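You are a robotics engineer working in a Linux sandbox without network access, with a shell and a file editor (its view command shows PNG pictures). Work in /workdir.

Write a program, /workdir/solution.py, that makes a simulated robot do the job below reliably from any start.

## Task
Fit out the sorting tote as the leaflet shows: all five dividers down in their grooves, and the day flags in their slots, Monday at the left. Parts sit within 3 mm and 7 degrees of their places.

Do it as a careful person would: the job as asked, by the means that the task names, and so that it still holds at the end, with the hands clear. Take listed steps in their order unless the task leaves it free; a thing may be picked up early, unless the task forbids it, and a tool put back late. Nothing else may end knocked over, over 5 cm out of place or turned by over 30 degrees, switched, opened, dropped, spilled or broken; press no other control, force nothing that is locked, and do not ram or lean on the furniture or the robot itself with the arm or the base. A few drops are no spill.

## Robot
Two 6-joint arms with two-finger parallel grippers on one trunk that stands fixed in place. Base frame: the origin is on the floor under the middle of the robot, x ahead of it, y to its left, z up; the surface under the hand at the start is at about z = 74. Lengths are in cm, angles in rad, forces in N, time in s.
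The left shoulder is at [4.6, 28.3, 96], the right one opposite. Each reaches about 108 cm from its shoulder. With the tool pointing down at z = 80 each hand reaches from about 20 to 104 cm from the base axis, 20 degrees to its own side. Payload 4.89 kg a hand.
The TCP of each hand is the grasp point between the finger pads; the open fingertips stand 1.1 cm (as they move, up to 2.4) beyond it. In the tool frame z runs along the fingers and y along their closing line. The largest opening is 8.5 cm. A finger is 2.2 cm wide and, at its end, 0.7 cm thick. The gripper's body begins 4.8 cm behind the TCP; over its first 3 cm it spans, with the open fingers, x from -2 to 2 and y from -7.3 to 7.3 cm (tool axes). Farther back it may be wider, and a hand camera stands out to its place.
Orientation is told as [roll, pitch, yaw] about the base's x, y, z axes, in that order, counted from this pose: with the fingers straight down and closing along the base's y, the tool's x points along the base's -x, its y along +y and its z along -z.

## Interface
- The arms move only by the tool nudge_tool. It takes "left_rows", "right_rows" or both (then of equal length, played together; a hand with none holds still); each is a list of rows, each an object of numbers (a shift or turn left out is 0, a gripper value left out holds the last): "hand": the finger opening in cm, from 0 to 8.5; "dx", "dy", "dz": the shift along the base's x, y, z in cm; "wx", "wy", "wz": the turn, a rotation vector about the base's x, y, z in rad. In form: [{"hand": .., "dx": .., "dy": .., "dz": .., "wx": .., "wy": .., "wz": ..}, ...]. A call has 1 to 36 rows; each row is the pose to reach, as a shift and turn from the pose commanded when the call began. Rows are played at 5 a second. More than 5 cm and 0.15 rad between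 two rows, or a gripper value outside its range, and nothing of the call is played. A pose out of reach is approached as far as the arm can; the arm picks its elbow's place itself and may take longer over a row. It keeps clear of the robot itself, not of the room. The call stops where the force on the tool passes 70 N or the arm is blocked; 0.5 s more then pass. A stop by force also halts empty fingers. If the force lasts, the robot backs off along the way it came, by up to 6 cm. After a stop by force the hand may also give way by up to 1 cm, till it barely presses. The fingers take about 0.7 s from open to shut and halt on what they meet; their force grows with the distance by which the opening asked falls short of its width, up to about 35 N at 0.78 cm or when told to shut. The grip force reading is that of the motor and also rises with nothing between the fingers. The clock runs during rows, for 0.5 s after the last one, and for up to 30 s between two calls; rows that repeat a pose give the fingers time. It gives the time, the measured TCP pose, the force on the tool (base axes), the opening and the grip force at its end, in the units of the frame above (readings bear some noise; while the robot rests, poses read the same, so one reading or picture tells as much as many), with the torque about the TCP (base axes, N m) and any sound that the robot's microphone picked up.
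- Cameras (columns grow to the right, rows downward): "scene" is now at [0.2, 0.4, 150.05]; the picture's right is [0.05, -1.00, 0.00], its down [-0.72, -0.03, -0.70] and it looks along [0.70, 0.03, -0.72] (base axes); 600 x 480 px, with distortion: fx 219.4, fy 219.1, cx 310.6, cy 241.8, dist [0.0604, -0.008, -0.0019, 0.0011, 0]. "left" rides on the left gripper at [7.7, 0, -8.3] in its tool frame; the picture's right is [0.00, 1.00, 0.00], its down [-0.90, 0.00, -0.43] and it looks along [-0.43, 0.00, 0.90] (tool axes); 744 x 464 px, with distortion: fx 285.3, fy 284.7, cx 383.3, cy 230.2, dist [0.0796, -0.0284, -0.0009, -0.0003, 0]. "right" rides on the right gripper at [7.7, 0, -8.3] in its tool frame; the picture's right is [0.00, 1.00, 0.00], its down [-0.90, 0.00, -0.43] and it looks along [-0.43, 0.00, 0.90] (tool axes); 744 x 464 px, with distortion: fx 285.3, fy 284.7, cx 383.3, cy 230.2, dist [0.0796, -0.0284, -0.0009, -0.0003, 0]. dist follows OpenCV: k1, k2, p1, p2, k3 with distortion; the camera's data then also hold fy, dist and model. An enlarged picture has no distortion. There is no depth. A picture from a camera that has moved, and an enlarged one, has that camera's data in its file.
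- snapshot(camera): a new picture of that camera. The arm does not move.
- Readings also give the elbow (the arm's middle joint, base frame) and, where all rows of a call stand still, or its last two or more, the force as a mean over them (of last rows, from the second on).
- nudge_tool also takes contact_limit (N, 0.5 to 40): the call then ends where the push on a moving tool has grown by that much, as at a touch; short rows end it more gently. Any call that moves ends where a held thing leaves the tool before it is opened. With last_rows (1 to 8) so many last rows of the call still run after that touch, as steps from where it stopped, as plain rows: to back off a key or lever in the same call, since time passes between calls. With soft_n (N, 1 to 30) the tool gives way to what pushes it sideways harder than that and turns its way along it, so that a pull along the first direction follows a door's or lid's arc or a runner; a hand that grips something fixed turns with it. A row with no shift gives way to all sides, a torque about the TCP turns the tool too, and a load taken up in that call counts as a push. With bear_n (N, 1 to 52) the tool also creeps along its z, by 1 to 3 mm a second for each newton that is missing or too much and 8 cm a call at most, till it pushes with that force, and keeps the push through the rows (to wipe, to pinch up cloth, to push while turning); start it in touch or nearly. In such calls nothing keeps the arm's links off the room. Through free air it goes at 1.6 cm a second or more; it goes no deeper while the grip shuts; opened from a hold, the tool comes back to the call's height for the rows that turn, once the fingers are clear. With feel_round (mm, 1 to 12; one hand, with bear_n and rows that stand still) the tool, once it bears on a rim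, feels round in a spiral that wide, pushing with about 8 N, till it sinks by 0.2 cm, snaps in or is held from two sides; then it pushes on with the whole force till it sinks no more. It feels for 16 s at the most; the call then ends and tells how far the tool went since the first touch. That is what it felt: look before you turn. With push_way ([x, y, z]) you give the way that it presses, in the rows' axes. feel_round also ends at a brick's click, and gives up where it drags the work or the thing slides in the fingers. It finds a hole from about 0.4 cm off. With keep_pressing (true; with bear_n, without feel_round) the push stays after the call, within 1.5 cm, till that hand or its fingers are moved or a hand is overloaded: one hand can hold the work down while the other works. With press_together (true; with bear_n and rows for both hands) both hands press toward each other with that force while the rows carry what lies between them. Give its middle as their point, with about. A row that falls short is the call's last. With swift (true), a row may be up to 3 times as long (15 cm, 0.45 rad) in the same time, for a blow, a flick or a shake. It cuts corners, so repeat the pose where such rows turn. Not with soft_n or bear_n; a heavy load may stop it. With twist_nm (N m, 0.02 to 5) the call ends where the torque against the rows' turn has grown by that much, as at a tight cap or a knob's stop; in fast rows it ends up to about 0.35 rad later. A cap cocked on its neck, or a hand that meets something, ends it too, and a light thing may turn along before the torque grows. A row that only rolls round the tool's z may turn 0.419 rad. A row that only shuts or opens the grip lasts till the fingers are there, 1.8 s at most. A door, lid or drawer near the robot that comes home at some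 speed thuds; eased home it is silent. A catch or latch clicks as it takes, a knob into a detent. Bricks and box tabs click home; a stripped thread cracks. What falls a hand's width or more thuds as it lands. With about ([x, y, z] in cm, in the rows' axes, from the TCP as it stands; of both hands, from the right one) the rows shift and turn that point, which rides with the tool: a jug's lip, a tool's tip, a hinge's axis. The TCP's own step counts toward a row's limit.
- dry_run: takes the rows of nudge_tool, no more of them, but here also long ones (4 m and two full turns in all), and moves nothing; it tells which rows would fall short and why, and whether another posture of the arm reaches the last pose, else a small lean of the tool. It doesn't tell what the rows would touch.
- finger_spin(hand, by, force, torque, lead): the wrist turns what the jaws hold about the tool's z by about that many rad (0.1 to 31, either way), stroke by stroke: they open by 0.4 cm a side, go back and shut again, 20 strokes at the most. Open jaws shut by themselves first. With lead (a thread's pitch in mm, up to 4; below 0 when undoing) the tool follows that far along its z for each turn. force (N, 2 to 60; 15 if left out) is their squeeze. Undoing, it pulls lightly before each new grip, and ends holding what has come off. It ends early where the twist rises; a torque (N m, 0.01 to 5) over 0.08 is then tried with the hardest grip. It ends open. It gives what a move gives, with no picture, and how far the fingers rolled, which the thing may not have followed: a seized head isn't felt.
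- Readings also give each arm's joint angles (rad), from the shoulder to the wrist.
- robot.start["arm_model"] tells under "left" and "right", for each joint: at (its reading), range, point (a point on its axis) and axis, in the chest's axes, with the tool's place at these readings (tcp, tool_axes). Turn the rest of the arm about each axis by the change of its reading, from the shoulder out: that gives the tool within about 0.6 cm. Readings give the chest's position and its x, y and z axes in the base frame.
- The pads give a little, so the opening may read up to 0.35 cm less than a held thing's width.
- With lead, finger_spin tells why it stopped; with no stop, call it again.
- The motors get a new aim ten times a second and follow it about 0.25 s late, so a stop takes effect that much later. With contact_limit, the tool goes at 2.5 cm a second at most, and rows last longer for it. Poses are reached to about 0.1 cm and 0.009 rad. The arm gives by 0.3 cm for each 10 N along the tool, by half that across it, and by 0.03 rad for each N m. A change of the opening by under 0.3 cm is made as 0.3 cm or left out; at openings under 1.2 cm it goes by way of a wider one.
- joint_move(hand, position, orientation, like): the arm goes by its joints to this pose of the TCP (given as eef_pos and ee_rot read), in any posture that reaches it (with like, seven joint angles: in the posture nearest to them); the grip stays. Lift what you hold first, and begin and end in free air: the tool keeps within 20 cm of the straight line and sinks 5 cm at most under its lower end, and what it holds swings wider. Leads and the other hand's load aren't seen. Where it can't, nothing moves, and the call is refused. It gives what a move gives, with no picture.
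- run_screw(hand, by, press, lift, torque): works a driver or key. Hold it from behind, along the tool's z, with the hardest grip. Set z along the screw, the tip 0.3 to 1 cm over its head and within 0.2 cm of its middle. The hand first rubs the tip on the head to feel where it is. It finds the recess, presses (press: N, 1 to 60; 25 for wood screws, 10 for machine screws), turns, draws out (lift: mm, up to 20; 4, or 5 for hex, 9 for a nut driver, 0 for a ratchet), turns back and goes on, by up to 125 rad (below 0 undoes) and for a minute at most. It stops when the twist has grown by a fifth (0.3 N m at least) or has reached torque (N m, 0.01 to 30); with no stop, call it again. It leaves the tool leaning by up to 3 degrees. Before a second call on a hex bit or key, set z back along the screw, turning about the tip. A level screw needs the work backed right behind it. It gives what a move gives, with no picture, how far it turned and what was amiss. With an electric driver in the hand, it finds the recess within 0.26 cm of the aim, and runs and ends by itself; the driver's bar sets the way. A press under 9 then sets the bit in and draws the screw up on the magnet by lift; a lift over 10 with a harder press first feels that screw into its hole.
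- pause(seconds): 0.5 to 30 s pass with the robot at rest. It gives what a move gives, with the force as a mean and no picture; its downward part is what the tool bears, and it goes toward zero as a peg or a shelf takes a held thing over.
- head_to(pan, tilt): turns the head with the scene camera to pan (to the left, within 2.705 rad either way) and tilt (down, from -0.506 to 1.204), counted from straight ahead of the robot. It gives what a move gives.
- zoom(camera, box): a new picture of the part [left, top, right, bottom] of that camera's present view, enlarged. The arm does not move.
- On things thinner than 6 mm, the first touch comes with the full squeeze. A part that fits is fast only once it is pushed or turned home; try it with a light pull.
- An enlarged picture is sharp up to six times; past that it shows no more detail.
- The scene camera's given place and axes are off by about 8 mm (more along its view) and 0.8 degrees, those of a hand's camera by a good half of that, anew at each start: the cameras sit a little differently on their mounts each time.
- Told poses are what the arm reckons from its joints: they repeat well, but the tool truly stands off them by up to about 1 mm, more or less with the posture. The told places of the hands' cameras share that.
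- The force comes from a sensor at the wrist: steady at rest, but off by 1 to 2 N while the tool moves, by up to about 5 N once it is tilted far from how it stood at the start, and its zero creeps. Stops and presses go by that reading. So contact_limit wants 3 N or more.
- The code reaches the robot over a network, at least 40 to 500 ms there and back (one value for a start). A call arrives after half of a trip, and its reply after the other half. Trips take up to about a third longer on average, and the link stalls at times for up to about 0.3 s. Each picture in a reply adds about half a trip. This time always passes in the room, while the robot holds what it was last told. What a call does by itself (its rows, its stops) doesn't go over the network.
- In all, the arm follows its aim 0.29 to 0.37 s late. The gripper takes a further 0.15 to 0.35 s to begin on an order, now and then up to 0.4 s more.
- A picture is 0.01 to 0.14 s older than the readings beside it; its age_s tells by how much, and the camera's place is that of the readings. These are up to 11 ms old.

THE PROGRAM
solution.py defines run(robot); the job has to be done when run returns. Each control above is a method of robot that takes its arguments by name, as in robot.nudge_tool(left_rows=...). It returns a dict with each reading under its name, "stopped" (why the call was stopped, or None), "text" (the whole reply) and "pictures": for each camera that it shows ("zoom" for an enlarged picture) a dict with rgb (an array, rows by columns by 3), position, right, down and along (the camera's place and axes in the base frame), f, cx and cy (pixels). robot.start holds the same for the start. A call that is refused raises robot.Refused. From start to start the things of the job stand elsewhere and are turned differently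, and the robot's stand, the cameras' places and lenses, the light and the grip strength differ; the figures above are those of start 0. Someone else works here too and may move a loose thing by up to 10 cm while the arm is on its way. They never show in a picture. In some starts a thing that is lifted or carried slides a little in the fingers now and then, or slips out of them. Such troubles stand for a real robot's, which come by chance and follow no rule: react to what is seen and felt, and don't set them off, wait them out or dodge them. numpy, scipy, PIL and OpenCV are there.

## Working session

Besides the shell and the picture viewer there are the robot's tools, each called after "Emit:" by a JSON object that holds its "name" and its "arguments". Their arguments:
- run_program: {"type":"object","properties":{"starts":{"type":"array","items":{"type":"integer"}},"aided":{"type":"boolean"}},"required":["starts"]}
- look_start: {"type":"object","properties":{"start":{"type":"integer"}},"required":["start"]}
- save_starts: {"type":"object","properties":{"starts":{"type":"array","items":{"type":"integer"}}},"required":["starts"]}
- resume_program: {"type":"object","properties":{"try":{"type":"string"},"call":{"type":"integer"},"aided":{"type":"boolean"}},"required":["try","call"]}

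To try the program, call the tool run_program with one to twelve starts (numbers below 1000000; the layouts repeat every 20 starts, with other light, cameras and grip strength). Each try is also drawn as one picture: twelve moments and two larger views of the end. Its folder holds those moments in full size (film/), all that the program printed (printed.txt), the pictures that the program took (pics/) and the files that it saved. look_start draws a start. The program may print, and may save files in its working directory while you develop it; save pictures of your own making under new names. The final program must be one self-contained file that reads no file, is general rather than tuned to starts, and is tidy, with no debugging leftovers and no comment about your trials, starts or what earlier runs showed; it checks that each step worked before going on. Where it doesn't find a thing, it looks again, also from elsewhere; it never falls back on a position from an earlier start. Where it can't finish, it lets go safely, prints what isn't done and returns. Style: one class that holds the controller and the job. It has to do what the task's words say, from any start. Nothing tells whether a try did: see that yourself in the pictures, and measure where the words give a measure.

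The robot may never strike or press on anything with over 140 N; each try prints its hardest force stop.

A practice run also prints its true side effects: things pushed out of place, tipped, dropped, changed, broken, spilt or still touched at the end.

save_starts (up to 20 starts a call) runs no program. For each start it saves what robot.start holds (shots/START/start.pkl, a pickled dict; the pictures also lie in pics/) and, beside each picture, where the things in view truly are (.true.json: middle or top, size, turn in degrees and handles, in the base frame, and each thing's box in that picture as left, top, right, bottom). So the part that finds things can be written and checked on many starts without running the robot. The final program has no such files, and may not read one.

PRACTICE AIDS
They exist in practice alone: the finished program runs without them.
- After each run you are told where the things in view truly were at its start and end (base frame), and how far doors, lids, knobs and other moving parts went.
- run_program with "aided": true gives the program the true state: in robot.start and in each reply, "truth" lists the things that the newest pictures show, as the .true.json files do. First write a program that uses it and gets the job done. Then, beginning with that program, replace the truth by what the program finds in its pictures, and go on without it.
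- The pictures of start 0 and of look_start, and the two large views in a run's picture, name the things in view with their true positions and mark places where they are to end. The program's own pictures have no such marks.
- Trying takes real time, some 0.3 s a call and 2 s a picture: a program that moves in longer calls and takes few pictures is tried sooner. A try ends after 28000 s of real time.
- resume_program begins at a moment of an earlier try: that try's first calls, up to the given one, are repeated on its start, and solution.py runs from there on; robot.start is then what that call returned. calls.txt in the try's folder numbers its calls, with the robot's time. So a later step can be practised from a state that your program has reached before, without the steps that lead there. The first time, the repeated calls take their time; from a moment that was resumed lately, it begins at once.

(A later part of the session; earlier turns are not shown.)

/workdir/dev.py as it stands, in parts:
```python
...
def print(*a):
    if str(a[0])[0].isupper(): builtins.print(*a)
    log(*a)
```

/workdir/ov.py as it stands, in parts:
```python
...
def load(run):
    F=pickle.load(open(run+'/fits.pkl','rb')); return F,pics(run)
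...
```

```bash
cd /workdir && cat loose.py; cat exp6.py; cat dev.py; grep -n "def carry" -A16 clean_016.py; grep -n '"long divider"' clean_016.py
```

```text
def evidence(view, colour, hiding):
    """A picture of +0.5 where a colour shows and -0.5 where not; 0 behind things that hide it."""
    shown = likeness(cv2.blur(view["rgb"], (3, 3)), colour).astype(np.float32) - 0.5
    if colour in DAYS:
        print_size = int(view["f"] / 70 if view["camera"] in SIDE else view["f"] / 200) * 2 + 1
        shown = cv2.morphologyEx(shown, cv2.MORPH_CLOSE, np.ones((print_size,) * 2))
    for pose, boxes in hiding:
        for box in boxes:
            points = np.array(list(itertools.product(*np.linspace(box[::2], box[1::2], 5).T)))
            pixels = project(view, apply(inv(view["pose"]) @ pose, points))
            if (pixels[:, 0] > -1e3).sum() > 2:
                cv2.fillConvexPoly(shown, cv2.convexHull(pixels[pixels[:, 0] > -1e3].astype(np.int32)), 0)
    shown[[0, -1]], shown[:, [0, -1]] = 0, 0
    return shown


def read(view, shown, points):
    """What a picture holds at points given in its camera's frame."""
    pixels = np.clip(project(view, points) + 0.5, 0, np.array(shown.shape[::-1]) - 1).astype(int)
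    return shown[pixels[..., 1], pixels[..., 0]]


def silhouette_scores(views, maps, kind, centres, turns, border):
    """How well a flat part's colour fills each of many poses and ends round them; 1 at best."""
    half, middle = TOPS[kind][2] / 2, HEIGHT[kind] / 2
    if kind == "flag":
        rim = [(0, 2.1, 0, 1), (0, -2.1, 0, -1)] + [
            (x * side, z, a * side, b) for side in (-1, 1) for x, z, a, b in
            ((1.6, 2.1, 0, 1), (1.9, 1.6, 1, 0), (1.9, -0.2, 1, 0), (1.6, -0.7, 0, -1), (0.8, -1.7, 1, 0))]
    else:
        rim = [(x * half, z * middle, 0, z) for x in np.linspace(-0.85, 0.85, 7) for z in (-1, 1)]
        rim += [(x * half, z * middle, x, 0) for x in (-1, 1) for z in (-0.6, 0, 0.6)]
    rim, out = (np.insert(np.array(rim)[:, k:k + 2], 1, 0, 1) for k in (0, 2))
    inside, scores = np.r_[rim - 0.4 * out, 0.4 * rim[::2]], 0
    for view, shown in zip(views, maps):
        axes = view["pose"][:3, :3].T @ turns.as_matrix()
        ray = apply(inv(view["pose"]), centres)[:, None]
        sight = ray @ axes
        ahead, through = sight @ out.T, sight[..., 1:2]
        beside = abs(through)[..., 0, None] * out - (np.sign(through) * ahead)[:, 0, :, None] * (0, 1, 0)
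        ring = rim + (border + 0.2) * beside / norm(beside, axis=2, keepdims=True)
        filled, around = (read(view, shown, points @ axes.transpose(0, 2, 1) + ray).mean(1)
                          for points in (inside, ring))
        # A thin outline fits into any patch of the colour, so a broad one counts for more.
        breadth = abs(through[:, 0, 0]) / norm(sight[:, 0], axis=1)
        scores = scores + filled * (0.4 + 1.1 * breadth if kind == "flag" else 1) - around
    return scores / len(views)


def match_loose(views, kind, colour, centre, hiding, count):
    """The likeliest poses of a part that may lie any way near a centre."""
    rng, flag = np.random.default_rng(0), kind == "flag"
    maps = [evidence(view, colour, [*hiding, *view["hands"]]) for view in views]
    cloud = rng.uniform((-22, -22, 0), (22, 22, 11), (300000, 3)) + (*centre, TABLE)
    shown = sum(read(view, image, apply(inv(view["pose"]), cloud)) for view, image in zip(views, maps))
    cloud = cloud[shown > max((0.75 if flag else 0.5) * shown.max(), 0.3)]
    if len(cloud) == 0:
        return []
    centres = rng.choice(cloud, 40000)
    turns = Rotation.from_euler("yxz" if flag else "xyz", rng.uniform(-1, 1, (40000, 3)) * (
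        np.pi if flag else np.pi / 2, np.pi / 2 if flag else 0.3, np.pi / 2))
    scores = silhouette_scores(views, maps, kind, centres, turns, 0.7)
    # The best pose of each cell of space goes on, so that one part does not crowd out the others.
    order = np.argsort(-scores)
    cells = np.round(np.c_[centres / 1.3, 1.5 * flag * turns.apply((0, 0, 1))])[order]
    keep = order[np.sort(np.unique(cells, axis=0, return_index=True)[1])[:150]]
    centres, turns = centres[keep], turns[keep]
    length = TOPS[kind][2]
    stride = np.array([length / 10 + 0.2, 0.5, 0.7, 1.4 / HEIGHT[kind], 1.4 / length, 1.4 / length])
    for size in np.geomspace(1, 0.15, 14):
        steps = rng.normal(size=(len(keep), 24, 6)) * size * stride * (np.arange(24) > 0)[:, None]
        steps = (steps * (rng.random(steps.shape) < 0.6)).reshape(-1, 6)
        turns = turns[np.repeat(np.arange(len(keep)), 24)] * Rotation.from_rotvec(steps[:, 3:])
        centres = np.repeat(centres, 24, 0) + turns.apply(steps[:, :3])
        scores = silhouette_scores(views, maps, kind, centres, turns, 0.25 + 0.4 * size).reshape(-1, 24)
        best = scores.argmax(1) + 24 * np.arange(len(keep))
        centres, turns, scores = centres[best], turns[best], scores.max(1)
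    poses = []
    for index in np.argsort(-scores):
        pose = frame(centres[index], turns[index].as_rotvec())
        if scores[index] > 0.25 and all(
                norm(pose[:3, 3] - other[:3, 3]) > 1.5 or abs(pose[:3, 1] @ other[:3, 1]) < 0.9 for other in poses):
            poses.append(pose)
    return poses[:count]


def find_loose(views, kind, colour, centre, around, *guesses):
    """The part of a kind that the views show most clearly among other things, however it lies."""
    found, parts = [], [thing for thing in around if any(thing[1] is BOXES[other] for other in HEIGHT)]
    starts = [pose @ frame(turn=(0, angle, 0)) @ upright(0, 0, -HEIGHT[kind] / 2)
              for pose in match_loose(views, kind, colour, centre, parts, 4)
              for angle in np.arange(0, 6, np.pi / 2 if kind == "flag" else np.pi)]
    for start in (*guesses, *starts):
        thing = body(kind, colour, start, (1, 1, 1, 0.3, 0.3, 0.3))
        fit_outlines(views, [thing], 0.6, around)
        # A divider may hang over the table's edge, so only its middle has to lie above the table.
        lowest = corners(kind, thing["pose"]) if kind == "flag" else [middle_of(kind, thing["pose"])]
        if np.min(lowest, 0)[2] > TABLE - 0.5:
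            found.append(thing)
    return best_of(found) if found else None


def clearance(pose, boxes, other_pose, other_boxes):
    """The least gap between two sets of boxes; below 0 where they overlap."""
    there, one, two = inv(pose) @ other_pose, np.asarray(boxes, float), np.asarray(other_boxes, float)
    turn = there[:3, :3]
    axes = np.r_[np.eye(3), turn.T, np.cross(np.eye(3)[:, None], turn.T).reshape(9, 3)]
    axes = axes[norm(axes, axis=1) > 1e-3]
    axes /= norm(axes, axis=1, keepdims=True)
    apart = (one[:, None, ::2] + one[:, None, 1::2]) / 2 - apply(there, (two[:, ::2] + two[:, 1::2]) / 2)
    reach = ((one[:, None, 1::2] - one[:, None, ::2]) @ abs(axes.T)
             + (two[:, 1::2] - two[:, ::2]) @ abs(axes @ turn).T) / 2
    return (abs(apart @ axes.T) - reach).max(2).min()


def room(pose, boxes, around):
    return min(clearance(pose, boxes, *thing) for thing in around)


def opening_for(width):
    return width + (1.8 if width == FACES else 1.4)


def swept(width):
    """The room that a hand needs to close in on a width along its fingers."""
    return np.array(hand_boxes(opening_for(width))) + (0, 0, 0, 0, 0, 8)


def closing(width):
    """The same with the room between the pads, where nothing but the part may be."""
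    half, tip = opening_for(width) / 2, -fingertip(opening_for(width))
    return np.r_[swept(width), [(-1.2, 1.2, -half, half, tip, tip + 4)]]


def grasps(kind):
    """Ways to take a part: the hand's pose in its frame, the width between the pads, and a cost."""
    half, top, flag = TOPS[kind][2] / 2, HEIGHT[kind], kind == "flag"
    bottom, width = (1.4, 2 * half) if flag else (0.0, top)
    middle, ways = (top + bottom) / 2, []
    for angle, depth, x, z in itertools.product(np.arange(12) * np.pi / 6, (2.4, 1.2),
                                                np.linspace(-half, half, 3 if flag else 7), (bottom, middle, top)):
        tips = frame((x, 0, z), (0, angle, 0)) @ upright(0, 0, -depth)
        if ((abs(x) == half or z != middle) and abs(tips[0, 3]) < min(half - 0.6, 7.5)
                and abs(tips[2, 3] - middle) < top - middle - 0.6):
            ways.append((tips @ upright(0, 0, fingertip(0)), FACES, 3.2 - depth / 2))
    slants = [(0, BOXES[kind][0][3] - 0.05), *((lean, 1.0) for lean in np.linspace(-1.5, 1.5, 7))]
    for x, (lean, depth) in itertools.product([0] if flag else (-6, -5, -3, 3, 5, 6), slants):
        face = frame((x, 0, middle), (-np.pi / 2, 0, 0)) @ upright(0, 0, 0, flag * np.pi / 2)
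        ways.append((face @ frame(turn=(0, lean, 0)) @ upright(0, 0, fingertip(width) - depth),
                     width, 2.5 - depth / 2))
    return [(frame(HOLD[kind]), FACES, 0)] + [
        (hold @ turn, width, cost) for hold, width, cost in ways for turn in (np.eye(4), ABOUT_FACE)
        if clearance(hold, swept(width), np.eye(4), BOXES[kind]) > 0.05]


def middle_of(kind, pose):
    return apply(pose, (0, 0, 2.8 if kind == "flag" else 3.0))


def levelled(kind, pose):
    """The pose of a part when it is turned about its middle till it lies level."""
    normal, middle = pose[:3, 1] * np.copysign(1, pose[2, 1]), middle_of(kind, pose)
    return frame(middle, Rotation.align_vectors([(0, 0, 1)], [normal])[0].as_rotvec()) @ frame(-middle) @ pose


def settled(kind, pose):
    """A measured pose, laid level if it nearly is, and not sunk into the table."""
    if norm(corners(kind, levelled(kind, pose)) - corners(kind, pose), axis=1).max() < 0.3:
        pose = levelled(kind, pose)
    sunk = TABLE - corners(kind, pose)[:, 2].min()
    return upright(0, 0, sunk if 0 < sunk < 0.6 else 0) @ pose


def slides(kind, pose, around, tote, least):
    """First and last poses of shut fingers that slide a part to where a pinch has room, the least first."""
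    middle, heights, shut = middle_of(kind, pose), corners(kind, pose)[:, 2], hand_boxes(0)
    half, thickness = TOPS[kind][2] / 2, BOXES[kind][0][3]
    flat, leans = levelled(kind, pose), abs(pose[2, 1]) < 0.99
    flat[2, 3] += heights.min() - corners(kind, flat)[:, 2].min() + 0.4
    pinches = [(facing @ hold, closing(width)) for facing in (flat, flat @ ABOUT_FACE)
               for hold, width, _ in grasps(kind) if width > FACES and (facing @ hold)[2, 2] > 0.99]
    touches = []
    for x, z, yaw in itertools.product((0, 0.9, -0.9) if kind == "flag" else (0, 2.5, -2.5, 5, -5), (0, 0.9, -0.9),
                                       (0, 0.5, -0.5, 1, -1, 1.5, -1.5)):
        point = middle + pose[:3, :3] @ (x, 0, z)
        top = min(point[2] + thickness / max(abs(pose[2, 1]), 0.01), heights.max())
        touches.append(upright(*point[:2], top + fingertip(0), yaw))
    touches = [touch for touch in touches if room(touch, shut, around) > 0.1]
    # The part may graze what is round it, so only its core has to stay clear.
    core = [(0.6 - half, half - 0.6, -thickness, thickness, 0.6 + (kind == "flag"), HEIGHT[kind] - 0.6)]
    tight = min(room(pose, core, around), 0) - 0.05
    ways = [length * np.array([np.cos(angle), np.sin(angle)]) for length in (0, 0.8, 1.6, 3, 4.5, 6, 8, 10)
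            for angle in np.arange(0, 2 * np.pi, min(0.7 / length, 0.8) if length else 7) if length >= least]
    turns = (0, 0.5, -0.5, 1, -1, 1.5, -1.5) if kind == "flag" else (0,)
    tries = sorted(((way, yaw, True) for way in ways for yaw in turns if way.any() or yaw), key=lambda move: (
        norm(move[0]) + 2 * abs(move[1]) + 0.4 * norm(middle[:2] + move[0] - tote + (12, 0))))
    # Where no one slide makes room, the part first goes as far as it can, at best toward the robot.
    tries += [(way, 0, False) for way in sorted(ways, key=lambda way: way[0] - norm(way)) if norm(way) - way[0] > 4]
    for (x, y), yaw, final in tries if touches else ():
        steps = [upright(*middle + share * np.array([x, y, 0]), share * yaw) @ frame(-middle)
                 for share in np.linspace(1, 0.125, 8)]
        on_table = (x >= 0 or middle[0] + x > tote[0] - 9) and (
            abs(middle[1] + y - tote[1]) <= max(abs(middle[1] - tote[1]), 36))
        riding = upright(0, 0, 0.5 if leans and not final else 0) @ pose
        if not (on_table and all(room(step @ riding, core, around) > tight for step in steps)):
            continue
        if final and (leans and room(steps[0] @ flat, core, around) < 0.6
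                      or all(room(steps[0] @ goal, boxes, around) < 0.6 for goal, boxes in pinches)):
            continue
        for touch in touches:
            if all(room(step @ touch, shut, around) > 0.1 for step in steps):
                yield touch, steps[0] @ touch
                break

class Dropper(Spy):
    """opens the fingers at a chosen row after arming"""
    fuse=None
    def nudge_tool(s,**k):
        f=Spy.__getattr__(s,'nudge_tool')
        for h in SIDE:
            r=k.get(h+'_rows')
            if r and s.fuse is not None and s.hand==h:
                if s.fuse<len(r):
                    n=int(s.fuse); r=[dict(x) for x in r[:n+4]]
                    for x in r[n:]: x['hand']=2.4
                    s.fuse=None; f(**{**k,h+'_rows':r}); o=f(**{h+'_rows':[{'hand':0.}]}); log('DROPPED'); s.dropped=True
                    return dict(o,stopped='the held thing left the tool')
                s.fuse-=len(r)
        o=f(**k)
        for h in SIDE:
            r=k.get(h+'_rows')
            if r and s.plan is not None and r==[{'hand':0.0}] and .2<o[h+'_finger_gap']<1.2: s.fuse,s.hand,s.plan=s.plan,h,None
        return o
    plan=None; dropped=False

EV=[]; STRAYS=[]
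def ev(x): EV.append(x); log('EV',x)
def _w(name,fun):
    g=getattr(ToteFitter,name)
    def f(s,*a,**k):
        r=g(s,*a,**k); fun(s,r,*a); return r
    setattr(ToteFitter,name,f)
def _stray(s,r,p,*a):
    if r is None: return ev('nostray')
    r=[r]; STRAYS.append(dict(part=dict(p),pose=r[0],around=s.obstacles(),leaflet=s.leaflet,tote=s.tote)); pickle.dump(STRAYS,open('strays.pkl','wb'))
    c=apply(r[0],(0,0,HEIGHT[p['kind']]/2)); T=[t for t in s.robot.truth if t['name'].startswith(p['colour']+' day' if p['kind']=='flag' else p['kind']+' div')]
    t=min(T,key=lambda t:norm(c-t['centre'])); ev(f"stray(e{norm(c-t['centre']):.1f},t{np.degrees(np.arccos(r[0][2,2])):.0f}/{t['tilt']},z{t['centre'][2]})")
_w('find_stray',_stray)
_w('take',lambda s,r,h,p,pose,hold,w=FACES: ev(f"take{h[0]}{'' if np.allclose(hold,frame(HOLD[p['kind']])) else w}{'' if r else '-FAIL'}"))
_w('drag',lambda s,r,*a: ev('drag'))
_w('hand_over',lambda s,r,*a: ev('over' if r else 'over-FAIL'))
_w('insert',lambda s,r,*a: r or ev('insert-FAIL'))
_w('press',lambda s,r,*a: r or ev('press-FAIL'))
_install=ToteFitter.install
def install(s,p):
    R=s.robot; i=[q is p for q in s.parts].index(True); EV.clear()
    if i in R.drops: R.plan=R.drops.pop(i); ev(f'drop{R.plan}')
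    r=_install(s,p); R.plan=R.fuse=None
    if len(EV)>1 or not r: builtins.print(p['name'][:2]+p['name'][-1],*EV,r)
    return r
ToteFitter.install=install
_fetch=ToteFitter.fetch
def fetch(s,h,p,pose):
    R=s.robot; i=[q is p for q in s.parts].index(True); what=R.moves.pop(i,None); a=R.rng.uniform(np.pi/2,3*np.pi/2); d=R.rng.uniform(1.5,9); d=(d*np.cos(a),d*np.sin(a),0)
    if what=='stand': ev(f'stand{d[0]:.0f},{d[1]:.0f}'); pose=upright(*d)@pose
    r=_fetch(s,h,p,pose)
    if what=='tote': ev(f'tote{d[0]:.0f},{d[1]:.0f}'); s.tote=upright(*d)@s.tote@upright(0,0,0,R.rng.uniform(-.1,.1))
    return r
ToteFitter.fetch=fetch
def run(robot):
    R=Dropper(robot); rng=np.random.default_rng(SEED+int(1000*robot.start['left_eef_pos'][0]+robot.start['right_eef_pos'][2]*77))
    R.drops={int(i):int(rng.integers(9,22)) for i in [rng.choice([0,1,2]),rng.choice([3,4]),*rng.choice([5,6,7,8,9],2,replace=False)]}
    rest=rng.permutation([i for i in range(10) if i not in R.drops]); R.rng=rng; R.moves=dict(zip(map(int,rest),['stand','tote','stand','tote'])) if MOVES else {}
    t0=time.time()
    try: ToteFitter(R).work()
    finally: pickle.dump(FITS,open('fits.pkl','wb')); builtins.print('real',round(time.time()-t0),'cpu',round(time.process_time()))
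SEED=2; MOVES=True

import pickle, time, builtins
LOG=open('log.txt','w')
def log(*a): builtins.print(*a,file=LOG,flush=True)
np.set_printoptions(precision=3, suppress=True, linewidth=200)
def fmt(T): return f"[{T[0,3]:.2f} {T[1,3]:.2f} {T[2,3]:.2f} | "+" ".join(f"{a:.3f}" for a in Rotation.from_matrix(T[:3,:3]).as_euler('xyz'))+"]"
class Spy:
    def __init__(s, robot): s.r=robot; s.start=robot.start; s.n=0; s.np=0; s.truth=[]; s.Refused=robot.Refused; s.note(robot.start,True)
    def note(s,o,quiet=False):
        for x in [x for x in o.get('truth') or [] if 'shirt' not in x['name'] and 'tilt' in x and 'yaw' in x]:
            same=[t for t in s.truth if t['name']==x['name']]
            if any(norm(np.subtract(t['centre'],x['centre']))<.25 and abs(t['yaw']-x['yaw'])<1.5 and abs(t['tilt']-x['tilt'])<1.5 for t in same): continue
            if same and x['name']!='short divider': s.truth.remove(same[0])
            s.truth.append(x)
            if not quiet and same: log('    TRUE',x['name'],x['centre'],'yaw',x['yaw'],'tilt',x['tilt'],x['foot_top_z'],'' if x['name']=='short divider' else f"was {same[0]['centre']} {same[0]['yaw']}")
    def __getattr__(s,name):
        def f(**k):
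            o=getattr(s.r,name)(**k); s.n+=1
            if name in('snapshot','zoom'):
                for p in o['pictures'].values(): p['id']=s.np
                s.np+=1
            if name=='nudge_tool':
              for h in SIDE:
               if h+'_rows' in k:
                r=k[h+'_rows']; l=r[-1]
                extra=[x for x in o['text'].split('\n') if not x.startswith(('clock','left','right','chest','head','truth'))]
                log(f"  #{s.n} t{o['clock']} {h[0]} n{len(r)} d({l.get('dx',0):.2f},{l.get('dy',0):.2f},{l.get('dz',0):.2f}) {l.get('hand','')} cl{k.get('contact_limit','')} -> {o[h+'_eef_pos']} {o[h+'_ee_rot']} F{o[h+'_force']} T{o[h+'_ft_torque']} gap{o[h+'_finger_gap']} {'STOP '+o['stopped'].split(':')[1][:40] if o['stopped'] and ':' in o['stopped'] else o['stopped'] or ''} {' / '.join(x[:80] for x in extra if not x.startswith('stopped'))}")
            s.note(o)
            return o
        return f
FITS=[]
_fit=fit_outlines
def fit_outlines(views,things,reach,others=(),calibrate=False):
    before=[dict(t) for t in things]
    m=_fit(views,things,reach,others,calibrate)
    FITS.append(dict(views=[{k:v for k,v in w.items() if k!='rgb'} for w in views],before=before,after=[dict(t) for t in things],reach=reach,others=others,calibrate=calibrate,mount=m))
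    for t,b in zip(things,before): log(f" fit{len(FITS)-1} {[w['id'] for w in views]} {t['kind']} {t['colour']} {fmt(t['pose'])} d{fmt(inv(b['pose'])@t['pose'])} seen {t['seen']} share {t['share']:.2f} span {t['span']:.1f} sp {t['spread']}")
    if calibrate: log('  mount',fmt(m))
    return m
_reaches=ToteFitter.reaches
def reaches(s,h,P):
    r=_reaches(s,h,P); log('   reach',h,fmt(P[-1]),r); return r
ToteFitter.reaches=reaches
def _traced(name):
    g=getattr(ToteFitter,name)
    def f(s,*a,**k):
        r=g(s,*a,**k); p=[x for x in a if isinstance(x,dict) and 'name' in x]
        log(f"> {name} {p[0]['name'] if p else ''} = {fmt(r) if isinstance(r,np.ndarray) and r.shape==(4,4) else fmt(r[0]) if isinstance(r,tuple) else (r if r and isinstance(r[0],(bool,np.bool_)) else 'list%d'%len(r)) if isinstance(r,list) else 'obj' if isinstance(r,dict) else r}", 'held '+fmt(p[0]['held']) if p and 'held' in p[0] else '')
        return r
    setattr(ToteFitter,name,f)
for _n in [n for n in vars(ToteFitter) if callable(getattr(ToteFitter,n)) and n not in '__init__ part pose gap holds move shift rise grip park told look fit tote_body table_view put height work way row nearer obstacles take_stock standing back_off route seat fitted_parts reaches'.split()]: _traced(_n)
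_look=ToteFitter.look
def look(s,c,points=None):
    v=_look(s,c,points); v['white']=s.white[c]; return v
ToteFitter.look=look
_put=ToteFitter.put
def put(s,hand,part,pose,*a,**k):
    r=_put(s,hand,part,pose,*a,**k); log('   rel',fmt(inv(s.tote@part['place'])@s.pose(hand)@part['held']),'want',fmt(pose)); return r
ToteFitter.put=put
def run(robot):
    t0=time.time()
    try: ToteFitter(Spy(robot)).work()
    finally: pickle.dump(FITS,open('fits.pkl','wb')); print('real',round(time.time()-t0),'cpu',round(time.process_time()))
def print(*a):
    if str(a[0])[0].isupper(): builtins.print(*a)
    log(*a)
998:    def carry(self, hand, part):
999-        """Lifts a part from its stand and brings it over its seat, along its own line of the tote."""
1000-        long, start = part["kind"] == "long", self.aim[hand] @ part["held"]
1001-        over = self.seat(part) @ upright(0, 0, HOVER[part["kind"]] + 1.5 + long)
1002-        aside = np.clip((inv(self.tote) @ start)[1, 3], -16, 30 if long else 16)
1003-        entry = self.tote @ upright(0, aside - part["place"][1, 3], 0) @ inv(self.tote) @ over
1004-        stops = [upright(0, 0, max(entry[2, 3] - start[2, 3], 0)) @ start]
1005-        # The long divider turns its far end away from the leaflet; the others first come out before it.
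1006-        if not long and entry[0, 3] < start[0, 3]:
1007-            stops.append(upright(entry[0, 3] - start[0, 3], 0, 0) @ stops[0])
1008-        return all(self.move(hand, stop @ inv(part["held"]), speed=7) for stop in (*stops, entry, over))
1009-
1010-    def bring(self, hand, part):
1011-        """Brings a held part over its seat from anywhere, by the high way."""
1012-        over = self.seat(part) @ upright(0, 0, HOVER[part["kind"]] + 2)
1013-        return self.holds(hand) and self.travel(hand, over @ inv(part["held"]))
1014-
571:        self.parts = [self.part("long divider", "long", "grey", GROOVE_X, 0, FLOOR, np.pi / 2)]
```

View /workdir/start0/pics/000_scene.png

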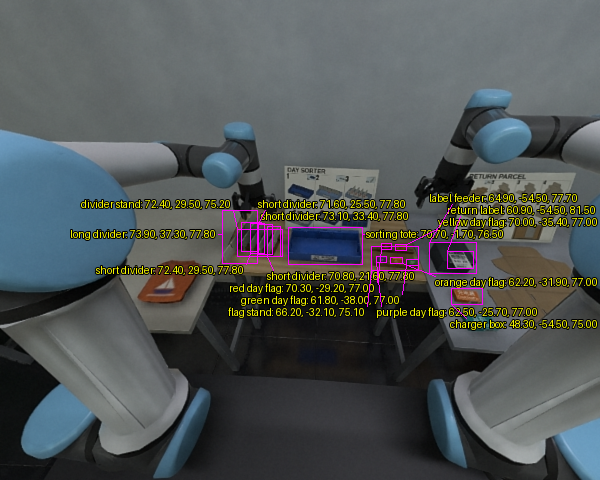

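```bash
cd /workdir && ls runs | tail -40; python3 - <<'E'
import json,glob
for s in range(20):
    fs=glob.glob(f'shots/{s}/pics/*scene*.true.json')
    if not fs: print(s,'none'); continue
    d=json.load(open(fs[0]))
    d=d if isinstance(d,list) else d.get('things',d)
    out=[]
    for t in d:
        n=t['name']
        if any(k in n for k in ('long','tote','leaflet','stand','rack')): out.append(f"{n[:14]} {t.get('centre')} y{t.get('yaw')}")
    print(s,' | '.join(out))
E
```

```text
012_start8
012_start9
013_start0
014_start1
014_start16
014_start18
015_start1
015_start12
015_start16
015_start18
015_start3
015_start7
016_start120
016_start121
016_start122
016_start123
016_start124
016_start125
016_start126
016_start127
016_start128
016_start129
017_start12
017_start16
017_start2
017_start3
017_start7
017_start9
018_start0
018_start10
018_start13
018_start4
018_start5
018_start8
019_start0
019_start10
019_start11
019_start14
019_start17
019_start4
0 sorting tote [70.7, -1.7, 76.5] y-91.0 | long divider [73.9, 37.3, 77.8] y-11.0 | divider stand [72.4, 29.5, 75.2] y-101.0 | flag stand [66.2, -32.1, 75.1] y-93.0
1 sorting tote [64.9, 5.1, 76.5] y-95.0 | long divider [77.6, 44.0, 77.8] y1.0 | flag stand [57.8, -22.9, 75.1] y-91.0 | divider stand [77.7, 36.0, 75.2] y-89.0 | leaflet [85.0, 3.4, 88.2] y-91.0
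2 sorting tote [62.2, 9.1, 76.5] y-97.0 | long divider [68.9, 49.2, 77.8] y1.0 | flag stand [65.5, -22.1, 75.1] y-94.0 | divider stand [69.0, 41.2, 75.2] y-89.0 | leaflet [81.7, 8.0, 88.2] y-90.0
3 sorting tote [64.8, -1.2, 76.5] y-89.0 | long divider [70.4, 37.4, 77.8] y-2.0 | flag stand [63.5, -30.2, 75.1] y-59.0 | leaflet [85.7, -9.9, 88.2] y-89.0
4 sorting tote [58.7, 3.0, 76.5] y-84.0 | long divider [64.3, 43.0, 77.8] y-8.0 | flag stand [63.9, -27.6, 75.1] y-88.0 | divider stand [63.2, 35.1, 75.2] y-98.0 | leaflet [79.0, 0.6, 88.2] y-91.0
5 sorting tote [56.3, 5.7, 76.5] y-87.0 | long divider [66.1, 44.6, 77.8] y-5.0 | divider stand [65.4, 36.6, 75.2] y-95.0 | flag stand [59.4, -25.8, 75.1] y-59.0 | leaflet [79.9, -4.2, 88.2] y-85.0
6 sorting tote [68.3, -11.3, 76.5] y-98.0 | long divider [73.1, 27.4, 77.8] y0.0 | divider stand [73.1, 19.4, 75.2] y-90.0 | flag stand [72.8, -39.9, 75.1] y-71.0
7 sorting tote [68.9, -4.6, 76.5] y-104.0 | long divider [75.2, 35.0, 77.8] y0.0 | divider stand [75.2, 27.0, 75.2] y-90.0 | flag stand [75.3, -33.9, 75.1] y-94.0 | leaflet [90.7, -5.6, 88.2] y-90.0
8 sorting tote [64.9, -6.6, 76.5] y-92.0 | long divider [68.3, 29.2, 77.8] y-1.0 | flag stand [60.5, -37.1, 75.1] y-95.0 | divider stand [68.1, 21.2, 75.2] y-91.0
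9 sorting tote [59.5, 5.1, 76.5] y-81.0 | long divider [67.8, 44.6, 77.8] y-4.0 | flag stand [56.3, -24.7, 75.1] y-110.0 | divider stand [67.3, 36.6, 75.2] y-94.0 | leaflet [81.7, 3.0, 88.2] y-90.0
10 sorting tote [66.7, -6.8, 76.5] y-90.0 | long divider [70.1, 33.4, 77.8] y1.0 | divider stand [70.2, 25.4, 75.2] y-89.0 | flag stand [68.7, -34.7, 75.1] y-82.0 | leaflet [86.6, -5.7, 88.2] y-91.0
11 sorting tote [70.5, 4.0, 76.5] y-81.0 | long divider [75.8, 43.0, 77.8] y-8.0 | divider stand [74.7, 35.0, 75.2] y-98.0 | leaflet [91.7, 3.0, 88.2] y-90.0 | flag stand [68.0, -24.1, 75.1] y-97.0
12 sorting tote [57.9, 3.3, 76.5] y-84.0 | long divider [65.0, 43.7, 77.8] y-4.0 | divider stand [64.5, 35.8, 75.2] y-94.0 | flag stand [59.0, -26.0, 75.1] y-89.0 | leaflet [78.4, -6.6, 88.2] y-92.0
13 sorting tote [62.1, -2.0, 76.5] y-90.0 | long divider [70.9, 35.5, 77.8] y-16.0 | divider stand [68.7, 27.8, 75.2] y-106.0 | leaflet [83.3, -5.8, 88.2] y-88.0 | flag stand [63.8, -30.6, 75.1] y-114.0
14 sorting tote [62.2, -12.1, 76.5] y-92.0 | long divider [64.0, 24.2, 77.8] y2.0 | divider stand [64.2, 16.2, 75.2] y-88.0 | leaflet [81.7, -12.0, 88.2] y-90.0 | flag stand [59.3, -40.1, 75.1] y-71.0
15 sorting tote [66.7, -12.3, 76.5] y-92.0 | long divider [68.9, 27.5, 77.8] y5.0 | flag stand [59.7, -41.2, 75.1] y-80.0 | divider stand [69.6, 19.5, 75.2] y-85.0 | leaflet [86.7, -12.0, 88.2] y-90.0
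16 sorting tote [63.7, 1.7, 76.5] y-100.0 | long divider [72.2, 38.8, 77.8] y9.0 | flag stand [68.8, -28.2, 75.1] y-70.0 | divider stand [73.5, 30.9, 75.2] y-81.0 | leaflet [86.1, -5.2, 88.2] y-90.0
17 sorting tote [60.6, -6.0, 76.5] y-97.0 | long divider [67.8, 34.1, 77.8] y4.0 | flag stand [62.4, -35.9, 75.1] y-96.0 | divider stand [68.3, 26.1, 75.2] y-86.0 | leaflet [80.3, -11.3, 88.2] y-91.0
18 sorting tote [65.3, -4.2, 76.5] y-95.0 | long divider [69.3, 34.0, 77.8] y0.0 | divider stand [69.3, 26.0, 75.2] y-90.0 | flag stand [64.8, -32.0, 75.1] y-95.0 | leaflet [86.3, -9.3, 88.2] y-89.0
19 sorting tote [67.2, 9.8, 76.5] y-89.0 | long divider [70.5, 46.4, 77.8] y-9.0 | divider stand [69.3, 38.5, 75.2] y-99.0 | leaflet [86.7, 8.0, 88.2] y-90.0 | flag stand [62.4, -20.0, 75.1] y-96.0
```

```bash
cd /workdir && for d in runs/01[3-9]_*; do if grep -q "^lor" $d/printed.txt 2>/dev/null; then echo "$d: $(grep '^lor' $d/printed.txt | head -2| cut -c1-260) || $(grep -o 'np.pi / 2)\]' $d/solution.py 2>/dev/null | head -1) $(grep -h '"long divider"' $d/solution.py 2>/dev/null | cut -c70-120)"; fi; done; ls runs/019_start0; for d in runs/017_* runs/018_*; do echo $d; cut -c1-240 $d/printed.txt | head -12; done
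```

```text
runs/015_start12: lor drop16 takel nostray nostray nostray nostray nostray nostray nostray nostray nostray nostray nostray nostray nostray nostray False || np.pi / 2)] E_X, 0, FLOOR, -np.pi / 2)]
runs/015_start7: lor drop12 takel stray(e0.1,t3/3,z77.7) takel True || np.pi / 2)] E_X, 0, FLOOR, -np.pi / 2)]
runs/017_start12: lor drop16 takel stray(e0.6,t10/10,z79.0) takel True || np.pi / 2)] E_X, 0, FLOOR, -np.pi / 2)]
runs/017_start7: lor drop12 takel stray(e0.2,t3/3,z77.7) takel True || np.pi / 2)] E_X, 0, FLOOR, -np.pi / 2)]
runs/018_start0: lor drop17 takel nostray nostray nostray nostray nostray nostray nostray nostray nostray nostray nostray nostray nostray nostray False || np.pi / 2)] E_X, 0, FLOOR, -np.pi / 2)]
runs/018_start10: lor takel tote-0,6 insert-FAIL nostray takel True || np.pi / 2)] E_X, 0, FLOOR, -np.pi / 2)]
runs/018_start13: lor stand-4,2 takel True || np.pi / 2)] E_X, 0, FLOOR, -np.pi / 2)]
runs/018_start4: lor drop15 takel nostray stray(e6.3,t48/48,z77.5) takel6.0 taker over insert-FAIL nostray nostray nostray nostray nostray nostray nostray nostray nostray nostray nostray nostray False || np.pi / 2)] E_X, 0, FLOOR, -np.pi / 2)]
runs/019_start0: lor drop17 takel nostray nostray nostray nostray nostray nostray nostray nostray nostray nostray nostray nostray nostray nostray nostray nostray nostray nostray False || np.pi / 2)] E_X, 0, FLOOR, -np.pi / 2)]
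runs/019_start10: lor takel tote-0,6 True || np.pi / 2)] E_X, 0, FLOOR, -np.pi / 2)]
runs/019_start11: lor stand-7,-1 takel True || np.pi / 2)] E_X, 0, FLOOR, -np.pi / 2)]
runs/019_start14: lor drop20 takel insert-FAIL nostray nostray nostray nostray nostray nostray nostray nostray nostray nostray nostray nostray nostray nostray nostray nostray nostray nostray False || np.pi / 2)] E_X, 0, FLOOR, -np.pi / 2)]
runs/019_start17: lor takel tote-3,5 True || np.pi / 2)] E_X, 0, FLOOR, -np.pi / 2)]
runs/019_start4: lor drop15 takel stray(e0.1,t45/45,z77.7) drag stray(e0.1,t45/45,z77.7) drag stray(e0.1,t45/45,z77.7) drag stray(e0.1,t45/45,z77.7) drag stray(e0.1,t45/45,z77.7) drag stray(e0.1,t45/45,z77.7) drag stray(e0.1,t45/45,z77.7) drag stray(e0.1,t45/45,z77.7) drag str || np.pi / 2)] E_X, 0, FLOOR, -np.pi / 2)]
calls.txt
film
film.png
fits.pkl
log.txt
pics
printed.txt
solution.py
runs/017_start12
lor drop16 takel stray(e0.6,t10/10,z79.0) takel True
sh3 drop12 takel stray(e0.1,t90/90,z74.2) takel6.0 taker over True
org drop18 taker stray(e0.2,t90/90,z74.4) drag stray(e0.2,t90/90,z74.4) drag stray(e0.2,t90/90,z74.4) drag stray(e0.2,t90/90,z74.4) drag stray(e0.2,t90/90,z74.4) drag stray(e0.2,t90/90,z74.4) drag stray(e0.2,t90/90,z74.4) drag False
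Not done: orange flag, yellow flag, green flag, purple flag
real 1324 cpu 103
runs/017_start16
sh1 drop21 takel stray(e0.0,t0/0,z82.0) takel True
sh3 drop12 takel nostray takel stray(e0.1,t93/95,z75.7) takel6.0 taker over True
reg drop20 taker stray(e1.2,t157/24,z76.2) taker0.8 takel0.8 over press-FAIL press-FAIL stray(e0.2,t179/179,z81.1) drag stray(e0.2,t90/90,z75.2) drag stray(e0.3,t90/90,z75.2) drag stray(e0.3,t90/90,z75.2) drag stray(e0.3,t90/90,z75.2) drag 
Not done: red flag, orange flag, yellow flag, green flag, purple flag
real 1585 cpu 147
runs/017_start2
sh2 drop19 takel stray(e0.1,t90/90,z74.2) drag stray(e0.1,t90/90,z74.2) takel6.0 taker over True
sh3 drop19 takel nostray takel True
sh4 stray(e0.1,t7/7,z77.0) takel True
reg drop14 taker stray(e0.1,t115/116,z75.8) drag stray(e0.0,t115/116,z75.8) drag stray(e0.1,t115/114,z75.7) drag stray(e0.1,t113/113,z75.7) drag stray(e0.1,t112/113,z75.7) drag stray(e0.1,t111/111,z75.6) drag stray(e0.2,t111/111,z75.6) drag
Not done: red flag, orange flag, yellow flag, green flag, purple flag
real 1694 cpu 130
runs/017_start3
sh1 takel stray(e0.0,t17/17,z78.9) takel True
sh2 drop19 takel nostray takel True
sh3 drop11 takel stray(e0.1,t43/43,z77.6) takel True
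sh4 nostray nostray nostray nostray nostray nostray nostray nostray stray(e20.4,t19/0,z77.4) drag nostray nostray nostray nostray nostray nostray False
Not done: short divider 4, red flag, orange flag, yellow flag, green flag, purple flag
real 2084 cpu 288
runs/017_start7
lor drop12 takel stray(e0.2,t3/3,z77.7) takel True
sh3 drop21 takel stray(e0.0,t64/64,z75.5) drag stray(e0.0,t66/66,z75.4) drag stray(e0.1,t90/90,z74.2) takel6.0 taker over True
org drop16 taker stray(e0.0,t90/90,z74.4) drag stray(e0.1,t90/90,z74.4) taker3.8 takel over True
pug drop14 taker stray(e0.1,t90/90,z74.4) taker3.8-FAIL stray(e0.1,t90/90,z74.4) taker3.8-FAIL stray(e0.1,t90/90,z74.4) drag stray(e0.1,t90/90,z74.4) drag stray(e0.2,t90/90,z74.4) taker3.8 takel over True
The tote is fitted out.
real 2027 cpu 138
runs/017_start9
sh1 drop10 takel stray(e0.1,t48/48,z78.0) takel True
sh4 drop11 nostray nostray nostray nostray nostray nostray nostray nostray nostray nostray nostray nostray nostray nostray nostray False
Not done: short divider 4, red flag, orange flag, yellow flag, green flag, purple flag
real 1836 cpu 264
runs/018_start0
lor drop17 takel nostray nostray nostray nostray nostray nostray nostray nostray nostray nostray nostray nostray nostray nostray False
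Not done: long divider, short divider 1, short divider 2, short divider 3, short divider 4, red flag, orange flag, yellow flag, green flag, purple flag
real 1358 cpu 293
runs/018_start10
lor takel tote-0,6 insert-FAIL nostray takel True
sh1 drop9 takel stray(e0.1,t0/0,z77.8) takel True
sh3 drop11 takel stray(e0.1,t48/48,z78.0) takel True
sh4 stand-7,-0 stray(e7.7,t16/0,z77.4) drag stray(e14.6,t161/0,z77.4) drag nostray takel True
reg drop21 taker stray(e0.2,t90/90,z74.4) drag stray(e0.0,t90/90,z74.4) takel3.8 taker over True
org drop17 taker stray(e0.1,t75/74,z74.9) drag stray(e0.1,t79/77,z74.8) drag stray(e0.1,t79/77,z74.8) drag stray(e0.0,t79/77,z74.8) drag stray(e0.0,t79/77,z74.8) drag stray(e0.0,t79/77,z74.8) drag stray(e0.0,t78/77,z74.8) drag False
Not done: orange flag, yellow flag, green flag, purple flag
real 1888 cpu 184
runs/018_start13
lor stand-4,2 takel True
sh2 drop19 takel nostray takel True
sh4 drop12 takel stray(e0.1,t10/10,z78.2) takel True
reg stand-4,1 nostray taker True
org drop20 taker stray(e0.1,t90/90,z74.4) drag stray(e0.1,t90/90,z74.4) taker3.8 takel over True
yeg taker tote-5,-2 True
grg drop12 taker stray(e0.3,t90/90,z75.2) drag stray(e0.2,t90/90,z75.2) drag stray(e0.3,t90/90,z75.2) taker3.8 takel over True
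pug taker tote-0,-3 True
The tote is fitted out.
real 1599 cpu 101
runs/018_start4
lor drop15 takel nostray stray(e6.3,t48/48,z77.5) takel6.0 taker over insert-FAIL nostray nostray nostray nostray nostray nostray nostray nostray nostray nostray nostray nostray False
Not done: long divider, short divider 1, short divider 2, short divider 3, short divider 4, red flag, orange flag, yellow flag, green flag, purple flag
real 1942 cpu 352
runs/018_start5
sh1 stand-8,3 stray(e48.3,t160/0,z77.8) drag nostray takel True
sh2 drop19 takel stray(e0.1,t57/57,z75.8) drag stray(e0.0,t90/90,z74.2) drag stray(e0.0,t90/90,z74.2) takel6.0 taker over True
sh3 takel tote-2,1 True
sh4 drop13 takel stray(e0.1,t90/90,z75.6) takel6.0-FAIL stray(e0.2,t90/90,z74.2) takel6.0 taker over True
reg drop16 taker stray(e0.2,t90/89,z74.4) drag stray(e0.1,t90/90,z74.4) drag stray(e0.1,t90/90,z74.4) taker3.8 takel over True
org taker tote-6,-1 True
yeg stand-4,-1 nostray taker True
grg drop10 taker stray(e0.2,t90/90,z74.4) taker3.8-FAIL stray(e0.1,t90/90,z74.4) taker3.8-FAIL stray(e0.1,t90/90,z74.4) drag stray(e0.1,t90/90,z74.4) drag stray(e0.1,t90/90,z74.4) taker3.8-FAIL stray(e0.2,t90/90,z74.4) taker3.8-FAIL stray(e
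Not done: green flag, purple flag
real 2327 cpu 175
runs/018_start8
sh1 takel tote-3,0 True
sh2 drop11 takel stray(e0.1,t0/1,z77.8) takel True
sh3 drop19 takel stray(e0.0,t44/44,z78.7) takel6.0 taker over True
reg stand-3,-5 nostray taker True
org drop19 taker stray(e0.1,t90/90,z74.4) taker3.8-FAIL stray(e0.1,t90/90,z74.4) taker3.8 takel over True
yeg drop12 taker stray(e0.1,t90/90,z74.4) taker3.8 takel over True
grg stand-2,-1 nostray taker True
pug taker tote-2,-2 True
The tote is fitted out.
real 1590 cpu 76
```

```bash
cd /workdir && head -c 600 runs/016_start120/calls.txt; echo; for d in runs/016_*; do echo $d $(wc -l < $d/calls.txt) $(tail -1 $d/calls.txt | cut -c1-80); done; sed -n 30,75p runs/016_start121/calls.txt | cut -c1-200
```

```text
1 3.5 s nudge_tool
2 6.4 s nudge_tool
3 6.7 s zoom
4 11.5 s nudge_tool
5 11.8 s snapshot
6 16.1 s nudge_tool
7 16.3 s snapshot
8 20.8 s nudge_tool
9 21.0 s snapshot
10 25.5 s nudge_tool
11 25.8 s snapshot
12 30.0 s nudge_tool
13 30.3 s snapshot
14 36.7 s nudge_tool
15 37.2 s zoom
16 42.1 s nudge_tool
17 42.4 s snapshot
18 46.7 s nudge_tool
19 47.0 s snapshot
20 51.6 s nudge_tool
21 51.9 s snapshot
22 56.4 s nudge_tool
23 56.7 s snapshot
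24 61.0 s nudge_tool
25 61.2 s snapshot
26 67.7 s nudge_tool
27 71.5 s nudge_tool
28 71.8 s snapshot
29 74.0 s nudge_tool
30 74.3 s snapshot
31 84.2 s nudge_to
runs/016_start120 316 316 673.4 s nudge_tool
runs/016_start121 312 312 603.0 s nudge_tool
runs/016_start122 413 413 745.0 s nudge_tool
runs/016_start123 374 374 734.4 s nudge_tool
runs/016_start124 307 307 616.8 s nudge_tool
runs/016_start125 310 310 703.4 s nudge_tool
runs/016_start126 314 314 598.3 s nudge_tool
runs/016_start127 319 319 602.3 s nudge_tool
runs/016_start128 330 330 651.1 s nudge_tool
runs/016_start129 305 305 574.5 s nudge_tool
30 66.1 s snapshot
31 70.9 s nudge_tool
32 71.0 s snapshot
33 80.8 s nudge_tool
34 80.9 s snapshot
35 82.3 s nudge_tool
36 84.9 s nudge_tool
37 86.5 s nudge_tool
38 88.6 s nudge_tool
39 92.8 s nudge_tool
40 98.1 s nudge_tool
41 100.1 s nudge_tool
42 100.1 s snapshot
43 100.2 s zoom
44 100.3 s zoom
45 102.0 s nudge_tool
46 104.3 s nudge_tool
47 105.9 s nudge_tool
48 109.1 s nudge_tool
49 111.0 s nudge_tool
50 114.9 s nudge_tool
51 116.4 s nudge_tool
52 117.8 s nudge_tool
53 119.1 s nudge_tool
54 120.5 s nudge_tool
55 122.8 s nudge_tool
56 125.1 s nudge_tool
57 126.6 s nudge_tool
58 130.8 s nudge_tool
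59 130.8 s snapshot
60 132.8 s nudge_tool
61 132.9 s snapshot
62 137.7 s nudge_tool
63 137.7 s snapshot
64 139.2 s nudge_tool
65 141.7 s nudge_tool
66 143.1 s nudge_tool
67 145.2 s nudge_tool
68 148.0 s nudge_tool
69 150.5 s nudge_tool
70 155.3 s nudge_tool
71 157.0 s nudge_tool
72 157.1 s snapshot
73 157.2 s zoom
74 157.3 s zoom
75 159.2 s nudge_tool
```

```bash
cd /workdir && cat ev.sh t_last.py; grep -n "DROPPED" -B8 -A6 runs/019_start0/log.txt | cut -c1-230 | head -40;  grep -n "DROPPED" -B5 -A6 runs/019_start14/log.txt | cut -c1-230 | head -40
```

```text
#!/bin/bash
# ev.sh run pattern lines minshare
f=runs/$1/log.txt; n=$(grep -n "$2" $f | head -1 | cut -d: -f1)
tail -n +$n $f | grep -v "^  #\|reach\|  rel\|meeting\|put_down" | sed 's/ sp \[.*//; s/ d\[[^]]*\]//; s/held \[.*//' | awk -v m=${4:-0.4} '{ok=1; for(i=1;i<=NF;i++) if($i=="share" && $(i+1)<m) ok=0; if(ok) print}' | head -$3 | cut -c1-135
from ov import *
ims=[]
for r in sys.argv[1:]:
    r,_,k=r.partition(':'); P=pics('runs/'+r); k=int(k or 0)
    for i in (-3,-1): ims.append((cv2.imread(P[k+i])[...,::-1].copy(),r))
mont(ims,'v/m.jpg',2,.6,1.2)
70-  #37 t88.1 l n6 d(-6.61,-0.00,-0.01)  cl -> [67.37, 37.25, 88.64] [0.0, 0.002, -0.195] F[0.5, 0.4, -0.2] T[-0.04, 0.06, 0.01] gap0.4  
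71-    TRUE long divider [67.3, 37.3, 85.9] yaw -11.0 tilt 0 [82.8, 88.9] was [73.9, 37.3, 85.9] -11.0
72-  #38 t90.5 l n8 d(0.02,-7.15,0.01) 2.4 cl -> [67.35, 30.11, 88.69] [0.005, 0.0, -0.958] F[0.0, 0.5, 0.2] T[-0.06, -0.01, 0.01] gap2.4  
73-    TRUE long divider [54.6, 34.6, 74.3] yaw -7.0 tilt 80 [64.6, 84.1] was [67.3, 37.3, 85.9] -11.0
74-    TRUE short divider [73.2, 33.6, 77.8] yaw -11.0 tilt 6 [74.8, 80.8] 
75-    TRUE short divider [72.3, 29.2, 77.8] yaw -11.0 tilt 6 [74.8, 80.8] 
76-  #39 t92.2 l n1 d(0.00,0.00,0.00) 0.0 cl -> [67.35, 30.07, 88.7] [0.005, 0.0, -0.956] F[0.0, 0.5, 0.1] T[-0.04, 0.0, 0.01] gap0.0  heard: thud, thud
77-    TRUE long divider [14.6, 43.6, 0.2] yaw 143.0 tilt 90 [0.0, 0.4] was [54.6, 34.6, 74.3] -7.0
78:DROPPED
79-> carry long divider = False held [0.03 0.00 -5.79 | 0.000 -0.003 0.000]
80-> bring long divider = False held [0.03 0.00 -5.79 | 0.000 -0.003 0.000]
81-> obtain long divider = False held [0.03 0.00 -5.79 | 0.000 -0.003 0.000]
82-> put_down  = None 
83-> put_down  = None 
84-  #40 t93.4 l n2 d(0.00,0.00,1.30)  cl -> [67.38, 30.07, 89.99] [0.005, 0.0, -0.956] F[-0.3, 0.2, -0.1] T[-0.02, -0.05, -0.01] gap0.0  
73-    TRUE long divider [56.4, 25.9, 81.8] yaw -70.0 tilt 19 [74.0, 89.6] was [59.0, 24.3, 85.9] 2.0
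74-    TRUE short divider [64.0, 20.0, 77.8] yaw 2.0 tilt 6 [74.8, 80.8] 
75-    TRUE short divider [64.4, 8.0, 77.8] yaw 2.0 tilt 5 [74.8, 80.8] 
76-  #39 t104.3 l n1 d(0.00,0.00,0.00) 0.0 cl -> [59.0, 16.68, 88.76] [-0.002, 0.0, -1.175] F[-0.6, 0.6, 0.8] T[-0.06, -0.01, 0.02] gap0.41  
77-    TRUE long divider [55.2, 25.5, 81.9] yaw -67.0 tilt 18 [74.2, 89.6] was [56.4, 25.9, 81.8] -70.0
78:DROPPED
79-> carry long divider = False held [-0.00 0.00 -5.81 | 0.000 -0.000 0.000]
80-  #40 t106.4 l n5 d(0.00,0.00,5.24)  cl -> [58.96, 16.67, 93.97] [0.0, -0.002, -1.175] F[0.2, -0.3, -0.7] T[-0.02, 0.0, 0.0] gap0.41  
81-    TRUE long divider [55.2, 25.5, 87.1] yaw -67.0 tilt 18 [79.3, 94.8] was [55.2, 25.5, 81.9] -67.0
82-  #41 t109.4 l n10 d(-6.68,0.00,11.01)  cl -> [52.33, 16.7, 105.0] [0.0, -0.002, -1.175] F[0.3, -0.2, -0.5] T[-0.02, 0.02, 0.01] gap0.41  
83-    TRUE long divider [48.6, 25.5, 98.1] yaw -67.0 tilt 18 [90.4, 105.8] was [55.2, 25.5, 87.1] -67.0
84-  #42 t113.3 l n14 d(-0.01,-14.36,0.00)  cl -> [52.27, 2.31, 105.03] [0.002, -0.003, -0.002] F[0.2, 0.3, 0.1] T[-0.05, -0.01, 0.0] gap0.41  
```

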